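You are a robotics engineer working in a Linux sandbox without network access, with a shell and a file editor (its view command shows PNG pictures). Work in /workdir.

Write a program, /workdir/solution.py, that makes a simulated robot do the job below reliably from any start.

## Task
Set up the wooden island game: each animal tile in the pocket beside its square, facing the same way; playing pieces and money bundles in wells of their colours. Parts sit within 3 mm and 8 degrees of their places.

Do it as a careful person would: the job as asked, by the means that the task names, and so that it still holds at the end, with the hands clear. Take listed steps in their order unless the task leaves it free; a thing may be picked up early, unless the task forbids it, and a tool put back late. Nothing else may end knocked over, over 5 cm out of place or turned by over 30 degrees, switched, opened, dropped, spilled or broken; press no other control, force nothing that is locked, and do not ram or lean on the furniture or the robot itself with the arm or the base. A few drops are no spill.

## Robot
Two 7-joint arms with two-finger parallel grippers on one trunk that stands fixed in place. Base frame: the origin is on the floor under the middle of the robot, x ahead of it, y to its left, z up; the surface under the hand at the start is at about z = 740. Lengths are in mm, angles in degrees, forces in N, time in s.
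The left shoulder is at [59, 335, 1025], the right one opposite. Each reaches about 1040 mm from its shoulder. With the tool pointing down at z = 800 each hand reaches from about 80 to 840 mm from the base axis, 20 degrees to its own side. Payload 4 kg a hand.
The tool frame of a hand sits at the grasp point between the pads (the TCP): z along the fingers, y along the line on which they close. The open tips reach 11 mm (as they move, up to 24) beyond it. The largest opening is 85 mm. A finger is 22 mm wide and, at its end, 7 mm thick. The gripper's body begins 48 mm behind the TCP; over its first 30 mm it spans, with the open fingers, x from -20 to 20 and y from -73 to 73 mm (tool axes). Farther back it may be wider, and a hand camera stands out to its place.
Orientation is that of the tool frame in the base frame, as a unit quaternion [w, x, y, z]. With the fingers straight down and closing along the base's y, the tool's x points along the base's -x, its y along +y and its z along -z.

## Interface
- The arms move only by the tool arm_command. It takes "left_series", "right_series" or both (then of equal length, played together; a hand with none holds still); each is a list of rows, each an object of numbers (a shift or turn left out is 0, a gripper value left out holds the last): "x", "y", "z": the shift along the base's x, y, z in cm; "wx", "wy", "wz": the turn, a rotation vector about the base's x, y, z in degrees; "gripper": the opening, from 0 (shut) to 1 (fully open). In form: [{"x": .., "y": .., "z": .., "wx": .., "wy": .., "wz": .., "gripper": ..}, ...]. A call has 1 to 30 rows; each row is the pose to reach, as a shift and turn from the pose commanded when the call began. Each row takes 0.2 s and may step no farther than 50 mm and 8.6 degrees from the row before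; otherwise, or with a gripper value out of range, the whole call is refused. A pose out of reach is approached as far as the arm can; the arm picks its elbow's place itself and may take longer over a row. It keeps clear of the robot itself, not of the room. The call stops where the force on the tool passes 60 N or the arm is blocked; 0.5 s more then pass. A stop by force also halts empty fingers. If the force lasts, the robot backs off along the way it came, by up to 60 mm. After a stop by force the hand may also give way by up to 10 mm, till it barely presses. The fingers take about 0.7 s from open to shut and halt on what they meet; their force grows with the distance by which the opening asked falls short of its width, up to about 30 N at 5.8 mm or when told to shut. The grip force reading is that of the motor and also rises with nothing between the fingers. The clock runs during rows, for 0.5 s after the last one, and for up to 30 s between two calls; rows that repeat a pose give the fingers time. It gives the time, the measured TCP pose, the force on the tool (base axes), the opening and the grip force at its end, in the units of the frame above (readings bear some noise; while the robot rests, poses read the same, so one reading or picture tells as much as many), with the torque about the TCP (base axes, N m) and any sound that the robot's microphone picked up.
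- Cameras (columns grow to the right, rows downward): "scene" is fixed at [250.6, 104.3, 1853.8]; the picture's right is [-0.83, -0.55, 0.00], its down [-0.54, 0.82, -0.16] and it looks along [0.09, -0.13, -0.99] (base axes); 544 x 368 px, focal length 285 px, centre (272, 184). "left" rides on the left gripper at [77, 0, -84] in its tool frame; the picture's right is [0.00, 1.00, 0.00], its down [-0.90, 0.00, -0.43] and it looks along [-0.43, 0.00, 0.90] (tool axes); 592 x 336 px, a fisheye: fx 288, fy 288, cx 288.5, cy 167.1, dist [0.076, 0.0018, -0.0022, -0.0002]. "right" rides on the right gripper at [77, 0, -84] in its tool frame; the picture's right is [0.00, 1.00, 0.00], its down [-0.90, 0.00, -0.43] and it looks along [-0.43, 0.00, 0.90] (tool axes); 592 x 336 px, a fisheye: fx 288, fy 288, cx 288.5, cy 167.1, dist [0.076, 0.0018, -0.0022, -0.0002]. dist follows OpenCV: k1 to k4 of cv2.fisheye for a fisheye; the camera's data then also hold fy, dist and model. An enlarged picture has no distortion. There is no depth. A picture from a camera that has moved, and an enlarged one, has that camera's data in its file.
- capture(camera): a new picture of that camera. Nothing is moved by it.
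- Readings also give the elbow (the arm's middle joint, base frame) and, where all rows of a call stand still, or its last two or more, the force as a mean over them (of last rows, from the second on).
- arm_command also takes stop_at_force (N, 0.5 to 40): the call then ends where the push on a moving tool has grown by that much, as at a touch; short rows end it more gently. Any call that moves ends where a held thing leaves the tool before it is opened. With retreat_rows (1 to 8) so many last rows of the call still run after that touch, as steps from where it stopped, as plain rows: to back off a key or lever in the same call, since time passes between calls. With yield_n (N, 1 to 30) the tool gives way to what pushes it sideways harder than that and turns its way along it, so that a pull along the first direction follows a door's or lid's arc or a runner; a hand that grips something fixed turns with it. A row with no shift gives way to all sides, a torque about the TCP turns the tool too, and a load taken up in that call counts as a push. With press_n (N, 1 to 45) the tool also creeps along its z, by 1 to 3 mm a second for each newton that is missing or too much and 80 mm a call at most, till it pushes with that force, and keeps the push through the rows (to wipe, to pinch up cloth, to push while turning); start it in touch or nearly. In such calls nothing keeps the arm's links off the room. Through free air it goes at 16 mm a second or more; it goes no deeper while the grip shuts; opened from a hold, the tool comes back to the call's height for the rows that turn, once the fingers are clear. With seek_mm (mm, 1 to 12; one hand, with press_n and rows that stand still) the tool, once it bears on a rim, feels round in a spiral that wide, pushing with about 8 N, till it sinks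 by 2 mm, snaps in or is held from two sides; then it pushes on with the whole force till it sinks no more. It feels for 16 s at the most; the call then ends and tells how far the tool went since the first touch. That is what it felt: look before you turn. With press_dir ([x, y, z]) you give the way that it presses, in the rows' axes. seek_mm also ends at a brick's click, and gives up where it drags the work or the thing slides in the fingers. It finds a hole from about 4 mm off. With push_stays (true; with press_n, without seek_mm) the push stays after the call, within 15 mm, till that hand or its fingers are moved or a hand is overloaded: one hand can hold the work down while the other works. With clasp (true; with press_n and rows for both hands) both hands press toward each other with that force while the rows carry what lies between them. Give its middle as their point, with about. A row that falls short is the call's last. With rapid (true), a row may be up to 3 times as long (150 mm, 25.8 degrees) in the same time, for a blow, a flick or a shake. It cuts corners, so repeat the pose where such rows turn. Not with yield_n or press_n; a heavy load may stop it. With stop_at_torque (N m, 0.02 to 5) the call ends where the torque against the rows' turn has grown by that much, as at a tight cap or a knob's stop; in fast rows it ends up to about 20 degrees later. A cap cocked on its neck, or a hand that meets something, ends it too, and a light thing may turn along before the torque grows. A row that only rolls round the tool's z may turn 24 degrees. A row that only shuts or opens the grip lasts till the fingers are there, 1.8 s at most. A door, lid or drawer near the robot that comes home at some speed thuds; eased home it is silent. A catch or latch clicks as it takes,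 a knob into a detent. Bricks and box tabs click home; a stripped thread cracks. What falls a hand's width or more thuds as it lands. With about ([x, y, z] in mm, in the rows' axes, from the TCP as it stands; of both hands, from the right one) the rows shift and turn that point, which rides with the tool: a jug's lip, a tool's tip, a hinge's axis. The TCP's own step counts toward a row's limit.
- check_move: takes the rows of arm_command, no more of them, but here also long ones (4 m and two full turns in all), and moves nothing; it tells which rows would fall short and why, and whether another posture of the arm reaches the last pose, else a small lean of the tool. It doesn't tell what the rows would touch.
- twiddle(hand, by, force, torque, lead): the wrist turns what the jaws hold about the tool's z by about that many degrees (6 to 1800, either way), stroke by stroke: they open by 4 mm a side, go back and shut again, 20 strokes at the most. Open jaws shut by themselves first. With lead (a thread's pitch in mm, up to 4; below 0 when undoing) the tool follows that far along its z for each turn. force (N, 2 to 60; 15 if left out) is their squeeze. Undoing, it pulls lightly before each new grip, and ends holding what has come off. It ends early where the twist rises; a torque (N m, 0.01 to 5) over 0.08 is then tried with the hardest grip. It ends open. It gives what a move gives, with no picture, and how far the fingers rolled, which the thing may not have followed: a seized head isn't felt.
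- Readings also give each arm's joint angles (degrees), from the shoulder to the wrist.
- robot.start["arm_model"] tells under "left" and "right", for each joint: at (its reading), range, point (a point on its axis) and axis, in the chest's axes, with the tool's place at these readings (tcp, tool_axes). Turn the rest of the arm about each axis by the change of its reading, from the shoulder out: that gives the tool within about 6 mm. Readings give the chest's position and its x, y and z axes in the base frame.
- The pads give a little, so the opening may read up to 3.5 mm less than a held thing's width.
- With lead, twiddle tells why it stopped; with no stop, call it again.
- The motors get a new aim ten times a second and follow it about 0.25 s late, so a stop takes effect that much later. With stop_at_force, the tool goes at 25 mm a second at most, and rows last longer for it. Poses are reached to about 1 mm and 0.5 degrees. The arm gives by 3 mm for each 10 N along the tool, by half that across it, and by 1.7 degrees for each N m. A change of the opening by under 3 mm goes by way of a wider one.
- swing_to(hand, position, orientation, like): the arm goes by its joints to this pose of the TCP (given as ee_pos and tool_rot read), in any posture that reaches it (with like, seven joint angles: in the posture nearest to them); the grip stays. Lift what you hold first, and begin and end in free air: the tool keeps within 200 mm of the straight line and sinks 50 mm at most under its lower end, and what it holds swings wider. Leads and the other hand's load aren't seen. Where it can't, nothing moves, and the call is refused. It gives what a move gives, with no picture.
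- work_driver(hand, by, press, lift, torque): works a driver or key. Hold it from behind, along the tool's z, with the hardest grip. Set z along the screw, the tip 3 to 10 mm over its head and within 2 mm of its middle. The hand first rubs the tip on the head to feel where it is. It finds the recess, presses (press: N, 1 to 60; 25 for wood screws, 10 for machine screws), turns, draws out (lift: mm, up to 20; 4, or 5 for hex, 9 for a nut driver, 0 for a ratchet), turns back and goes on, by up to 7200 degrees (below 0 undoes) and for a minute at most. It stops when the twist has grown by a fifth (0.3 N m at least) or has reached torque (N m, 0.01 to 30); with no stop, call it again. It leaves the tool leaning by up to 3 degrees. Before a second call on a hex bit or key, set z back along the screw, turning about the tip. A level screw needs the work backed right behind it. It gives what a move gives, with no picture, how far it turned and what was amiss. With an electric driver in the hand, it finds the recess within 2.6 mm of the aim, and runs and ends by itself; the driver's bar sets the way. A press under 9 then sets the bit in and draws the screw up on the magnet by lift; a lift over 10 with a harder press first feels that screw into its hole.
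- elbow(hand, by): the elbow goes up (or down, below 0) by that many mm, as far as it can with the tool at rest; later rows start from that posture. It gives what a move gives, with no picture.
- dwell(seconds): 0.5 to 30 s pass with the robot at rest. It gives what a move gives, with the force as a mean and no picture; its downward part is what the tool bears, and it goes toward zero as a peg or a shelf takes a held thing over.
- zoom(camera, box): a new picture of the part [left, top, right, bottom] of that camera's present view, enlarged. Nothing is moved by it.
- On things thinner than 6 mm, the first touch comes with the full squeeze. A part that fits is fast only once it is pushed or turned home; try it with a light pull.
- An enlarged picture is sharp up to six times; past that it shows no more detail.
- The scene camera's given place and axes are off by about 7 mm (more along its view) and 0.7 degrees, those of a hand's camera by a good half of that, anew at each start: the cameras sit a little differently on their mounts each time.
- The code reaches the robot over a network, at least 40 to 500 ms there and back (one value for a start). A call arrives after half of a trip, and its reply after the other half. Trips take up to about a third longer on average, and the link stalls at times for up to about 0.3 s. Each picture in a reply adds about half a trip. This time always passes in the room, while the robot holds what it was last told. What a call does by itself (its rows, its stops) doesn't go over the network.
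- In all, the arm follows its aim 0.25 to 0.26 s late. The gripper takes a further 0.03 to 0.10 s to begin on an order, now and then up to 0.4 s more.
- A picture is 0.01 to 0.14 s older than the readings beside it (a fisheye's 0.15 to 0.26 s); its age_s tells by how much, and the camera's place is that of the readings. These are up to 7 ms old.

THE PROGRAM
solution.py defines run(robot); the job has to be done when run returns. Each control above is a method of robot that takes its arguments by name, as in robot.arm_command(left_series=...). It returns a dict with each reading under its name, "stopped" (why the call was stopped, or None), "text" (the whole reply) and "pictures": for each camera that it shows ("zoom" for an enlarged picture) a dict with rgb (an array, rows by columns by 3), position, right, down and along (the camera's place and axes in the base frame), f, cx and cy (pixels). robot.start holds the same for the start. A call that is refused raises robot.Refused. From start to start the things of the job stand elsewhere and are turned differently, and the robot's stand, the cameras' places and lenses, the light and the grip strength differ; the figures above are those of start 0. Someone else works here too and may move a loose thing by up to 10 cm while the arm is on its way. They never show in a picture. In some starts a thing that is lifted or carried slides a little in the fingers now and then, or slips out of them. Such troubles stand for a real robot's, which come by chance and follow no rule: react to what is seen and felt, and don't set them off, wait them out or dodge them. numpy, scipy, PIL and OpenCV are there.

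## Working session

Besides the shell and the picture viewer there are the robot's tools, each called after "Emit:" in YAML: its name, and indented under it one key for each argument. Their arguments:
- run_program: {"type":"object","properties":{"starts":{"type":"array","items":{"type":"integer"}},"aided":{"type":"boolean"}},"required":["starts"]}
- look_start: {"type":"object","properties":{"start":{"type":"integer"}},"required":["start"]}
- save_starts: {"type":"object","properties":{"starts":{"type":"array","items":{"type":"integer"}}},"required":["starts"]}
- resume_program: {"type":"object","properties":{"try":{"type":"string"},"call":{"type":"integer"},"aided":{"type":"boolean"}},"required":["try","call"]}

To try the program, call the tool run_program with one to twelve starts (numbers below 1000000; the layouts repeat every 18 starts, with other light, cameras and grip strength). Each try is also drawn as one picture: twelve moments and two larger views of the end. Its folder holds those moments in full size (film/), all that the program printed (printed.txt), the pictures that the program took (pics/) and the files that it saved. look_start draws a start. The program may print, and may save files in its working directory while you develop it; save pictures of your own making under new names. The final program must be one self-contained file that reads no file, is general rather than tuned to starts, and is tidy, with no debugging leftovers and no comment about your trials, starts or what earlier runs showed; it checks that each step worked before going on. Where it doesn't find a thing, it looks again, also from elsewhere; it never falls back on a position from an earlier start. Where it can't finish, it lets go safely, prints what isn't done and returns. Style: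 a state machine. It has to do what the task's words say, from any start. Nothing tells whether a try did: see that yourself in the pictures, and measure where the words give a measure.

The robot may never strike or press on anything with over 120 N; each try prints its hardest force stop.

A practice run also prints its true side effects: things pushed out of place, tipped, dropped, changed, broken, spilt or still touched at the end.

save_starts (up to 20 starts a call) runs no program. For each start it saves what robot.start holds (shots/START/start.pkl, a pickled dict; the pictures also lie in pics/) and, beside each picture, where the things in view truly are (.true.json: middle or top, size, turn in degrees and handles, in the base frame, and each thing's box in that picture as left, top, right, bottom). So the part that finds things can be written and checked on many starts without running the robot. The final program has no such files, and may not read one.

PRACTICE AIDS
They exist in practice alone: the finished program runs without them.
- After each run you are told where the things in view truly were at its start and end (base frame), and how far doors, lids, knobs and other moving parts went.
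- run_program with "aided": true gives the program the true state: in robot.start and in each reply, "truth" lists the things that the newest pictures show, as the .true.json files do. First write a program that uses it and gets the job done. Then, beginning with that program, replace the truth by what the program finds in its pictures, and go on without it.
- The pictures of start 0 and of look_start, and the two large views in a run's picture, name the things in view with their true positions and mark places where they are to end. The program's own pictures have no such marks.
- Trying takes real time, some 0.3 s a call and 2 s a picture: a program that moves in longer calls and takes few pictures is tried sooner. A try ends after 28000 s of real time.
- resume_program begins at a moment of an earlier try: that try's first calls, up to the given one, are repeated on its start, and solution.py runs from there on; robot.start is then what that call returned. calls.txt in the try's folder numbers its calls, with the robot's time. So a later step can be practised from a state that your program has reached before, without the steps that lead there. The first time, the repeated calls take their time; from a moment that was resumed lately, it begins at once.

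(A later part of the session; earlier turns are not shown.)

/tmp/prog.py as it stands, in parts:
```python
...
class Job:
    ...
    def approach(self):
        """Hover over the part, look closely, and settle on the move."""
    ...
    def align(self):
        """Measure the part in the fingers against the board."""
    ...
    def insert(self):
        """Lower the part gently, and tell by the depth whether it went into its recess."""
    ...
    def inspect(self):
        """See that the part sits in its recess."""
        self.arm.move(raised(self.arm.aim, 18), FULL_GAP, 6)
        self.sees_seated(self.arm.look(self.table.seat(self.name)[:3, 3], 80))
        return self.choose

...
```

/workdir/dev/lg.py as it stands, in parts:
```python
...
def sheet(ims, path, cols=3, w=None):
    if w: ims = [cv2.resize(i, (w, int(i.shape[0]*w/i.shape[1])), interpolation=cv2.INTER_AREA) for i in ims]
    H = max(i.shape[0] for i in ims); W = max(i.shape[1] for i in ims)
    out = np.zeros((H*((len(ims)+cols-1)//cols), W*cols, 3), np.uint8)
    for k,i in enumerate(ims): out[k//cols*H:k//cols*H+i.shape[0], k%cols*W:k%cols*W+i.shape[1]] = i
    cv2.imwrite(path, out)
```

View /workdir/pics/s1.png

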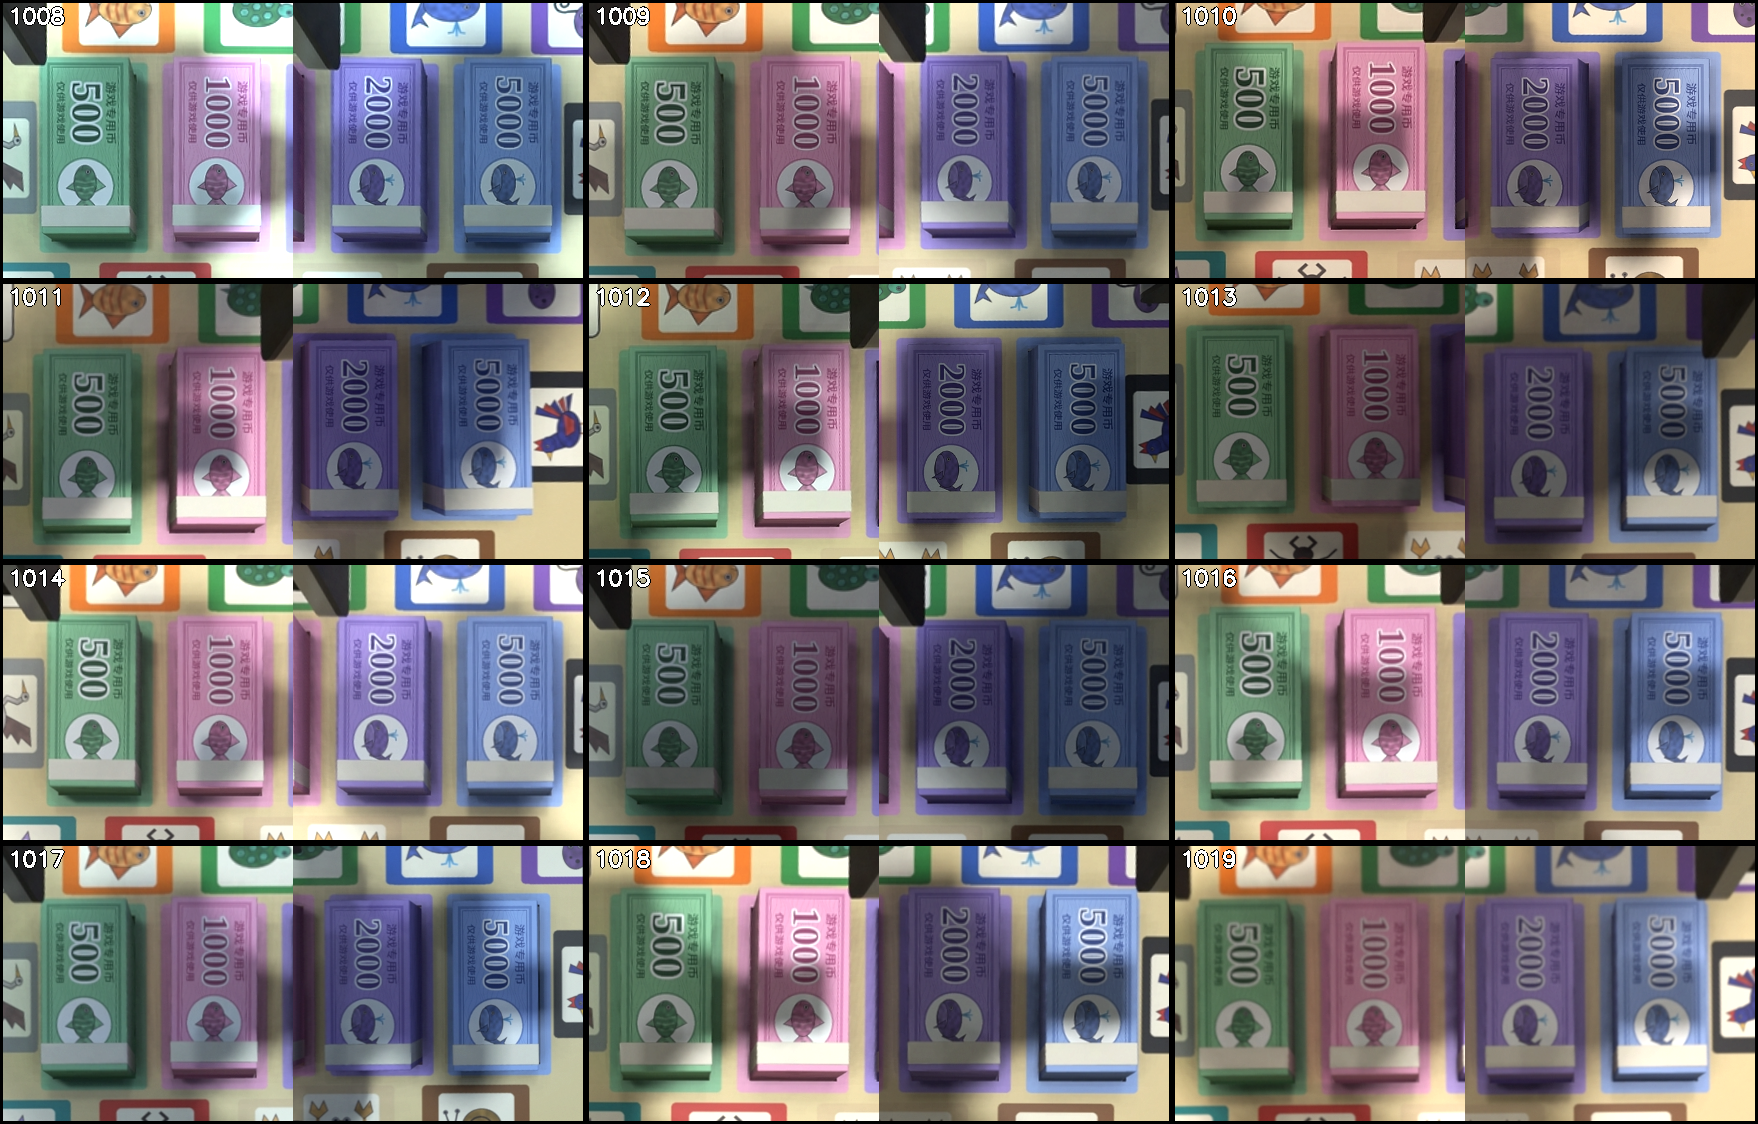

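```bash
cd /workdir; cat runs/016_start1010/calls.txt | cut -d' ' -f4- | sort | uniq -c; for d in runs/016_*; do echo $d $(grep -v -E "^[0-9]+ [0-9.]+ s [a-z_]+$" $d/calls.txt | cut -d' ' -f4- | cut -c1-80 | sort | uniq -c); done; grep -h DROP runs/01[345]_*/printed.txt | awk '{print $5}' | sort | uniq -c
```

```text
    263 arm_command
     22 check_move
     97 dwell
     83 swing_to
     97 zoom
runs/016_start1008
runs/016_start1009
runs/016_start1010
runs/016_start1011
runs/016_start1012
runs/016_start1013
runs/016_start1014
runs/016_start1015
runs/016_start1016
runs/016_start1017
runs/016_start1018
runs/016_start1019
     55 bundle
     70 piece
     66 tile
```

Emit:
run_program:
  starts: [1020,1021,1022,1023,1024,1025]
  aided: false

```text
start 1020: the program ran to its end; ended at 995 s after 489 calls; force stops 0; side effects: none; picture: runs/017_start1020/film.png
truly, at the start (base frame, mm): pink moth tile middle [525.0, 371.0, 755.0], turned -94.0 degrees; purple squid tile middle [534.0, -303.0, 755.0], turned -96.0 degrees; blue whale tile middle [368.0, 283.0, 755.0], turned 106.0 degrees; green turtle tile middle [445.0, -253.0, 755.0], turned -87.0 degrees; orange carp tile middle [445.0, 293.0, 755.0], turned -90.0 degrees; grey heron tile middle [322.0, -294.0, 754.0], turned 88.0 degrees; yellow fish tile middle [489.0, -428.0, 746.0], turned -90.0 degrees; teal starfish tile middle [335.0, 370.0, 755.0], turned 115.0 degrees; red beetle tile middle [445.0, -331.0, 755.0], turned -92.0 degrees; beige crab tile middle [525.0, 293.0, 755.0], turned -93.0 degrees; brown snail tile middle [415.0, 397.0, 755.0], turned 139.0 degrees; black hen tile middle [343.0, -432.0, 746.0], turned -10.0 degrees; red playing piece middle [731.0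, -55.0, 760.0], turned -40.0 degrees; yellow playing piece middle [656.0, 266.0, 769.0], turned 110.0 degrees; green playing piece middle [775.0, -323.0, 760.0], turned 15.0 degrees; blue playing piece middle [515.0, 436.0, 760.0], turned -16.0 degrees
truly, at the end (base frame, mm): pink moth tile middle [388.0, 198.0, 758.0], turned -90.0 degrees; purple squid tile middle [388.0, 136.0, 758.0], turned -90.0 degrees; blue whale tile middle [388.0, 74.0, 758.0], turned -90.0 degrees; green turtle tile middle [387.0, 12.0, 758.0], turned -90.0 degrees; orange carp tile middle [388.0, -50.0, 758.0], turned -90.0 degrees; grey heron tile middle [513.0, -166.0, 758.0], turned 0.0 degrees; yellow fish tile middle [638.0, -158.0, 758.0], turned 90.0 degrees; teal starfish tile middle [638.0, -96.0, 758.0], turned 90.0 degrees; red beetle tile middle [638.0, -34.0, 758.0], turned 90.0 degrees; beige crab tile middle [638.0, 28.0, 758.0], turned 91.0 degrees; brown snail tile middle [638.0, 89.0, 758.0], turned 90.0 degrees; black hen tile middle [514.0, 205.0, 758.0], turned -180.0 degrees; red playing piece middle [428.0, -121.0, 772.0], turned -12.0 degrees; yellow playing piece middle [428.0, -165.0, 772.0], turned 109.0 degrees; green playing piece middle [384.0, -121.0, 772.0], turned 16.0 degrees; blue playing piece middle [384.0, -165.0, 772.0], turned -15.0 degrees

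start 1021: the program ran to its end; ended at 917 s after 494 calls; force stops 0; side effects: none; picture: runs/017_start1021/film.png
truly, at the start (base frame, mm): pink moth tile middle [546.0, 467.0, 754.0], turned 21.0 degrees; purple squid tile middle [525.0, -203.0, 755.0], turned -88.0 degrees; blue whale tile middle [365.0, 343.0, 755.0], turned -92.0 degrees; green turtle tile middle [445.0, -203.0, 755.0], turned -87.0 degrees; orange carp tile middle [445.0, 343.0, 755.0], turned -90.0 degrees; grey heron tile middle [345.0, -199.0, 755.0], turned 166.0 degrees; yellow fish tile middle [539.0, -383.0, 746.0], turned 21.0 degrees; teal starfish tile middle [344.0, 537.0, 746.0], turned 172.0 degrees; red beetle tile middle [445.0, -281.0, 755.0], turned -92.0 degrees; beige crab tile middle [525.0, 343.0, 755.0], turned -93.0 degrees; brown snail tile middle [427.0, 477.0, 752.0], turned 5.0 degrees; black hen tile middle [365.0, -281.0, 755.0], turned -93.0 degrees; red playing piece middle [718.0, -68.0, 760.0], turned -87.0 degrees; yellow playing piece middle [788.0, 429.0, 760.0], turned -150.0 degrees; green playing piece middle [731.0, -156.0, 760.0], turned 36.0 degrees; blue playing piece middle [611.0, 356.0, 769.0], turned 119.0 degrees
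truly, at the end (base frame, mm): pink moth tile middle [388.0, 248.0, 758.0], turned -90.0 degrees; purple squid tile middle [388.0, 186.0, 758.0], turned -90.0 degrees; blue whale tile middle [388.0, 124.0, 758.0], turned -90.0 degrees; green turtle tile middle [388.0, 62.0, 758.0], turned -90.0 degrees; orange carp tile middle [388.0, 0.0, 758.0], turned -90.0 degrees; grey heron tile middle [513.0, -115.0, 758.0], turned 0.0 degrees; yellow fish tile middle [638.0, -108.0, 758.0], turned 90.0 degrees; teal starfish tile middle [638.0, -46.0, 758.0], turned 90.0 degrees; red beetle tile middle [639.0, 15.0, 758.0], turned 90.0 degrees; beige crab tile middle [638.0, 78.0, 758.0], turned 90.0 degrees; brown snail tile middle [638.0, 140.0, 758.0], turned 90.0 degrees; black hen tile middle [513.0, 255.0, 758.0], turned -180.0 degrees; red playing piece middle [428.0, -71.0, 772.0], turned -86.0 degrees; yellow playing piece middle [428.0, -116.0, 772.0], turned 179.0 degrees; green playing piece middle [384.0, -71.0, 772.0], turned 37.0 degrees; blue playing piece middle [384.0, -115.0, 772.0], turned 121.0 degrees

start 1022: the program ran to its end; ended at 1137 s after 496 calls; force stops 0; side effects: none; picture: runs/017_start1022/film.png
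truly, at the start (base frame, mm): pink moth tile middle [475.0, 371.0, 755.0], turned -94.0 degrees; purple squid tile middle [477.0, -271.0, 755.0], turned -60.0 degrees; blue whale tile middle [312.0, 304.0, 755.0], turned 58.0 degrees; green turtle tile middle [365.0, -269.0, 755.0], turned -103.0 degrees; orange carp tile middle [395.0, 293.0, 755.0], turned -90.0 degrees; grey heron tile middle [285.0, -246.0, 755.0], turned 12.0 degrees; yellow fish tile middle [462.0, -380.0, 753.0], turned -177.0 degrees; teal starfish tile middle [342.0, 439.0, 751.0], turned 49.0 degrees; red beetle tile middle [395.0, -331.0, 755.0], turned -92.0 degrees; beige crab tile middle [475.0, 293.0, 755.0], turned -93.0 degrees; brown snail tile middle [395.0, 371.0, 755.0], turned -89.0 degrees; black hen tile middle [338.0, -396.0, 751.0], turned -121.0 degrees; red playing piece middle [725.0, 94.0, 760.0], turned 47.0 degrees; yellow playing piece middle [776.0, 69.0, 760.0], turned -31.0 degrees; green playing piece middle [466.0, -459.0, 760.0], turned -162.0 degrees; blue playing piece middle [706.0, 229.0, 760.0], turned -64.0 degrees
truly, at the end (base frame, mm): pink moth tile middle [338.0, 198.0, 758.0], turned -90.0 degrees; purple squid tile middle [338.0, 136.0, 758.0], turned -90.0 degrees; blue whale tile middle [338.0, 75.0, 758.0], turned -90.0 degrees; green turtle tile middle [338.0, 12.0, 758.0], turned -90.0 degrees; orange carp tile middle [338.0, -50.0, 758.0], turned -90.0 degrees; grey heron tile middle [463.0, -165.0, 758.0], turned 0.0 degrees; yellow fish tile middle [588.0, -158.0, 758.0], turned 90.0 degrees; teal starfish tile middle [588.0, -96.0, 758.0], turned 90.0 degrees; red beetle tile middle [588.0, -34.0, 758.0], turned 90.0 degrees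; beige crab tile middle [588.0, 28.0, 758.0], turned 90.0 degrees; brown snail tile middle [588.0, 90.0, 758.0], turned 90.0 degrees; black hen tile middle [463.0, 205.0, 758.0], turned -180.0 degrees; red playing piece middle [378.0, -121.0, 772.0], turned 46.0 degrees; yellow playing piece middle [378.0, -165.0, 772.0], turned -2.0 degrees; green playing piece middle [334.0, -120.0, 772.0], turned -165.0 degrees; blue playing piece middle [334.0, -165.0, 772.0], turned -65.0 degrees

start 1023: the program ran to its end; ended at 1394 s after 583 calls; force stops 0; side effects: none; picture: runs/017_start1023/film.png
truly, at the start (base frame, mm): pink moth tile middle [425.0, 371.0, 755.0], turned -94.0 degrees; purple squid tile middle [425.0, -253.0, 755.0], turned -88.0 degrees; blue whale tile middle [261.0, 317.0, 755.0], turned -120.0 degrees; green turtle tile middle [345.0, -253.0, 755.0], turned -87.0 degrees; orange carp tile middle [345.0, 293.0, 755.0], turned -90.0 degrees; grey heron tile middle [265.0, -253.0, 755.0], turned -89.0 degrees; yellow fish tile middle [371.0, -398.0, 746.0], turned -85.0 degrees; teal starfish tile middle [265.0, 406.0, 755.0], turned 52.0 degrees; red beetle tile middle [345.0, -331.0, 755.0], turned -92.0 degrees; beige crab tile middle [513.0, 339.0, 755.0], turned -122.0 degrees; brown snail tile middle [348.0, 360.0, 755.0], turned -126.0 degrees; black hen tile middle [317.0, -472.0, 746.0], turned -40.0 degrees; red playing piece middle [439.0, -434.0, 760.0], turned 171.0 degrees; yellow playing piece middle [683.0, 60.0, 760.0], turned 159.0 degrees; green playing piece middle [432.0, -400.0, 748.0], turned 1.0 degrees; blue playing piece middle [413.0, 315.0, 769.0], turned -76.0 degrees
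truly, at the end (base frame, mm): pink moth tile middle [288.0, 198.0, 758.0], turned -90.0 degrees; purple squid tile middle [288.0, 136.0, 758.0], turned -90.0 degrees; blue whale tile middle [288.0, 74.0, 758.0], turned -90.0 degrees; green turtle tile middle [288.0, 12.0, 758.0], turned -90.0 degrees; orange carp tile middle [289.0, -50.0, 758.0], turned -90.0 degrees; grey heron tile middle [413.0, -164.0, 758.0], turned 0.0 degrees; yellow fish tile middle [538.0, -158.0, 758.0], turned 90.0 degrees; teal starfish tile middle [538.0, -96.0, 758.0], turned 90.0 degrees; red beetle tile middle [538.0, -34.0, 758.0], turned 90.0 degrees; beige crab tile middle [537.0, 28.0, 758.0], turned 90.0 degrees; brown snail tile middle [538.0, 91.0, 758.0], turned 90.0 degrees; black hen tile middle [413.0, 205.0, 758.0], turned -180.0 degrees; red playing piece middle [328.0, -121.0, 772.0], turned 171.0 degrees; yellow playing piece middle [328.0, -165.0, 772.0], turned 129.0 degrees; green playing piece middle [285.0, -120.0, 772.0], turned -165.0 degrees; blue playing piece middle [284.0, -165.0, 772.0], turned -76.0 degrees

start 1024: the program ran to its end; ended at 1247 s after 518 calls; force stops 0; side effects: none; picture: runs/017_start1024/film.png
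truly, at the start (base frame, mm): pink moth tile middle [451.0, 583.0, 746.0], turned 173.0 degrees; purple squid tile middle [425.0, -153.0, 755.0], turned -88.0 degrees; blue whale tile middle [213.0, 376.0, 752.0], turned -174.0 degrees; green turtle tile middle [345.0, -153.0, 755.0], turned -87.0 degrees; orange carp tile middle [345.0, 393.0, 755.0], turned -90.0 degrees; grey heron tile middle [265.0, -153.0, 755.0], turned -89.0 degrees; yellow fish tile middle [529.0, -223.0, 755.0], turned -118.0 degrees; teal starfish tile middle [250.0, 463.0, 755.0], turned -88.0 degrees; red beetle tile middle [345.0, -231.0, 755.0], turned -92.0 degrees; beige crab tile middle [425.0, 393.0, 755.0], turned -93.0 degrees; brown snail tile middle [325.0, 568.0, 746.0], turned -113.0 degrees; black hen tile middle [266.0, -291.0, 746.0], turned 86.0 degrees; red playing piece middle [665.0, -36.0, 760.0], turned 39.0 degrees; yellow playing piece middle [622.0, 31.0, 760.0], turned -9.0 degrees; green playing piece middle [373.0, -325.0, 760.0], turned 145.0 degrees; blue playing piece middle [622.0, 304.0, 760.0], turned -100.0 degrees
truly, at the end (base frame, mm): pink moth tile middle [288.0, 298.0, 758.0], turned -90.0 degrees; purple squid tile middle [288.0, 236.0, 758.0], turned -90.0 degrees; blue whale tile middle [288.0, 174.0, 758.0], turned -90.0 degrees; green turtle tile middle [288.0, 112.0, 758.0], turned -90.0 degrees; orange carp tile middle [288.0, 50.0, 758.0], turned -90.0 degrees; grey heron tile middle [413.0, -64.0, 758.0], turned 0.0 degrees; yellow fish tile middle [538.0, -57.0, 758.0], turned 90.0 degrees; teal starfish tile middle [538.0, 4.0, 758.0], turned 90.0 degrees; red beetle tile middle [537.0, 66.0, 758.0], turned 90.0 degrees;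 beige crab tile middle [539.0, 128.0, 758.0], turned 90.0 degrees; brown snail tile middle [538.0, 190.0, 758.0], turned 90.0 degrees; black hen tile middle [413.0, 306.0, 758.0], turned -180.0 degrees; red playing piece middle [328.0, -21.0, 772.0], turned 41.0 degrees; yellow playing piece middle [328.0, -64.0, 772.0], turned -14.0 degrees; green playing piece middle [284.0, -21.0, 772.0], turned 144.0 degrees; blue playing piece middle [284.0, -65.0, 772.0], turned -105.0 degrees

start 1025: the program ran to its end; ended at 1201 s after 523 calls; force stops 0; side effects: none; picture: runs/017_start1025/film.png
truly, at the start (base frame, mm): pink moth tile middle [424.0, 496.0, 746.0], turned -5.0 degrees; purple squid tile middle [422.0, -286.0, 755.0], turned -15.0 degrees; blue whale tile middle [265.0, 293.0, 755.0], turned -92.0 degrees; green turtle tile middle [345.0, -253.0, 755.0], turned -87.0 degrees; orange carp tile middle [345.0, 293.0, 755.0], turned -90.0 degrees; grey heron tile middle [265.0, -253.0, 755.0], turned -89.0 degrees; yellow fish tile middle [447.0, -458.0, 746.0], turned -153.0 degrees; teal starfish tile middle [265.0, 371.0, 755.0], turned -92.0 degrees; red beetle tile middle [319.0, -441.0, 746.0], turned -171.0 degrees; beige crab tile middle [425.0, 293.0, 755.0], turned -93.0 degrees; brown snail tile middle [345.0, 371.0, 755.0], turned -89.0 degrees; black hen tile middle [268.0, -355.0, 755.0], turned -40.0 degrees; red playing piece middle [609.0, 29.0, 760.0], turned 178.0 degrees; yellow playing piece middle [588.0, 291.0, 769.0], turned 67.0 degrees; green playing piece middle [480.0, -283.0, 769.0], turned -56.0 degrees; blue playing piece middle [634.0, 148.0, 760.0], turned 117.0 degrees
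truly, at the end (base frame, mm): pink moth tile middle [287.0, 198.0, 758.0], turned -90.0 degrees; purple squid tile middle [287.0, 136.0, 758.0], turned -90.0 degrees; blue whale tile middle [288.0, 74.0, 758.0], turned -90.0 degrees; green turtle tile middle [288.0, 12.0, 758.0], turned -90.0 degrees; orange carp tile middle [288.0, -50.0, 758.0], turned -90.0 degrees; grey heron tile middle [413.0, -165.0, 758.0], turned 0.0 degrees; yellow fish tile middle [538.0, -158.0, 758.0], turned 90.0 degrees; teal starfish tile middle [538.0, -96.0, 758.0], turned 90.0 degrees; red beetle tile middle [538.0, -34.0, 758.0], turned 90.0 degrees; beige crab tile middle [538.0, 29.0, 758.0], turned 90.0 degrees; brown snail tile middle [538.0, 90.0, 758.0], turned 90.0 degrees; black hen tile middle [412.0, 205.0, 758.0], turned -180.0 degrees; red playing piece middle [328.0, -121.0, 772.0], turned 178.0 degrees; yellow playing piece middle [328.0, -165.0, 772.0], turned 39.0 degrees; green playing piece middle [284.0, -121.0, 772.0], turned -55.0 degrees; blue playing piece middle [284.0, -166.0, 772.0], turned 116.0 degrees
```

```bash
cd /workdir; cat runs/017_*/printed.txt; echo '{"12":[513,20],"13":[513,70],"14":[463,20],"15":[413,20],"16":[413,120],"17":[413,20]}' > dev/boards.json; python3 dev/t4.py 017_
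python3 - <<'E'
import glob
# call sequences: a normal part is approach(look) grip carry align(look) insert release inspect(look)
for d in sorted(glob.glob('/workdir/runs/01[67]_*')):
    c=[l.split()[3] for l in open(d+'/calls.txt') if l[0].isdigit()]
    print(d[-4:], {k:c.count(k) for k in ('zoom','check_move','swing_to','arm_command')})
E
```

```text
1008 {'zoom': 94, 'check_move': 21, 'swing_to': 76, 'arm_command': 245}
1009 {'zoom': 93, 'check_move': 21, 'swing_to': 72, 'arm_command': 250}
1010 {'zoom': 97, 'check_move': 22, 'swing_to': 83, 'arm_command': 263}
1011 {'zoom': 94, 'check_move': 20, 'swing_to': 79, 'arm_command': 247}
1012 {'zoom': 90, 'check_move': 20, 'swing_to': 79, 'arm_command': 240}
1013 {'zoom': 93, 'check_move': 20, 'swing_to': 79, 'arm_command': 241}
1014 {'zoom': 93, 'check_move': 21, 'swing_to': 74, 'arm_command': 249}
1015 {'zoom': 90, 'check_move': 20, 'swing_to': 75, 'arm_command': 236}
1016 {'zoom': 95, 'check_move': 21, 'swing_to': 80, 'arm_command': 261}
1017 {'zoom': 87, 'check_move': 20, 'swing_to': 75, 'arm_command': 225}
1018 {'zoom': 89, 'check_move': 20, 'swing_to': 77, 'arm_command': 235}
1019 {'zoom': 97, 'check_move': 22, 'swing_to': 74, 'arm_command': 255}
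1020 {'zoom': 86, 'check_move': 20, 'swing_to': 71, 'arm_command': 226}
1021 {'zoom': 89, 'check_move': 20, 'swing_to': 71, 'arm_command': 225}
1022 {'zoom': 89, 'check_move': 20, 'swing_to': 72, 'arm_command': 226}
1023 {'zoom': 101, 'check_move': 22, 'swing_to': 84, 'arm_command': 275}
1024 {'zoom': 93, 'check_move': 20, 'swing_to': 75, 'arm_command': 237}
1025 {'zoom': 90, 'check_move': 20, 'swing_to': 76, 'arm_command': 247}
```

View /workdir/pics/s1.png

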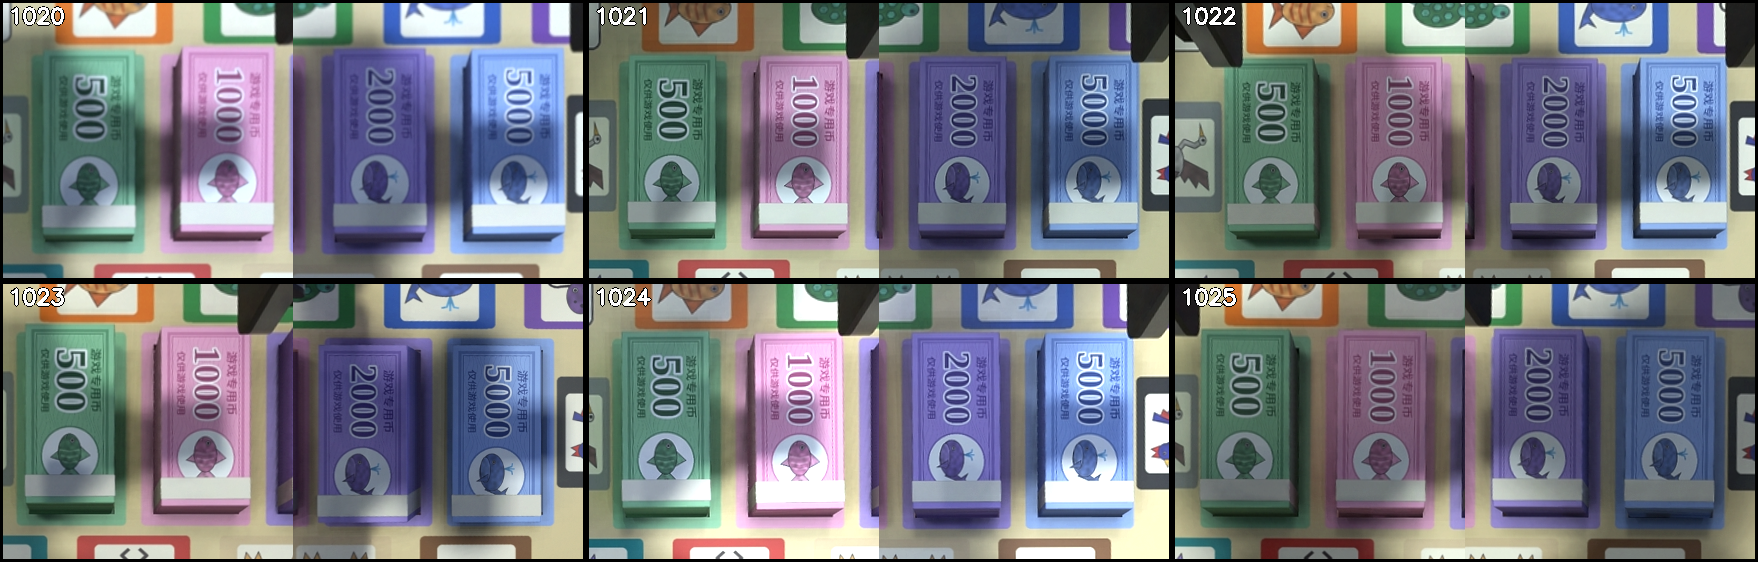

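```bash
cd /workdir; python3 - <<'E'
import glob,os,cv2,numpy as np,sys
sys.path.insert(0,'dev')
from lg import sheet
ims=[]
for d in sorted(glob.glob('/workdir/runs/01[67]_*')):
    L=[l.split() for l in open(d+'/calls.txt') if l[0].isdigit()]
    s=''.join(dict(arm_command='a',check_move='C',dwell='d',swing_to='s',zoom='z')[l[3]] for l in L)
    pics=sorted(glob.glob(d+'/pics/*_zoom.png'),key=lambda f:int(os.path.basename(f).split('_')[0]))
    for i,c in enumerate(s):
        if c=='C':
            t=s[i:i+16]
            import re
            if not re.match('Ca+dzsa',t):
                k=s[:i].count('z'); print(d[-4:],i+1,L[i][1],s[i:i+26],k)
                for j in (k-1,k,k+1):
                    im=cv2.resize(cv2.imread(pics[j]),(280,280)); cv2.putText(im,'%s %d'%(d[-4:],j),(5,20),0,.6,(0,0,0),4); cv2.putText(im,'%s %d'%(d[-4:],j),(5,20),0,.6,(255,255,255),1); ims.append(im)
sheet(ims,'pics/s1.png',6)
E
```

```text
1008 128 321.3 CaaaadzadzaaaaCadzsaaaadza 27
1009 178 414.3 CaaaasdzadzaaaCadzsaaaadza 35
1010 220 429.4 CaaaasdzadzasadzaaaaCadzsa 41
1010 305 587.8 CaaaasdzsadzaaaaCadzsaaaad 54
1014 320 654.8 CadzaaaaasadzaaaCadzsaaaad 56
1016 369 811.2 CadzaaaaasadzaaaCadzsaadzs 63
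1019 258 481.9 CaaaadzadzaaaaCadzsaaaadza 47
1019 369 692.1 CaaaassdzadzadzaaaCadzsaaa 64
1023 345 852.5 CadzaaaaasadzaaaaCaadzaaaa 60
1023 362 902.8 CaadzaaaaasadzaaaaCadzsaaa 62
```

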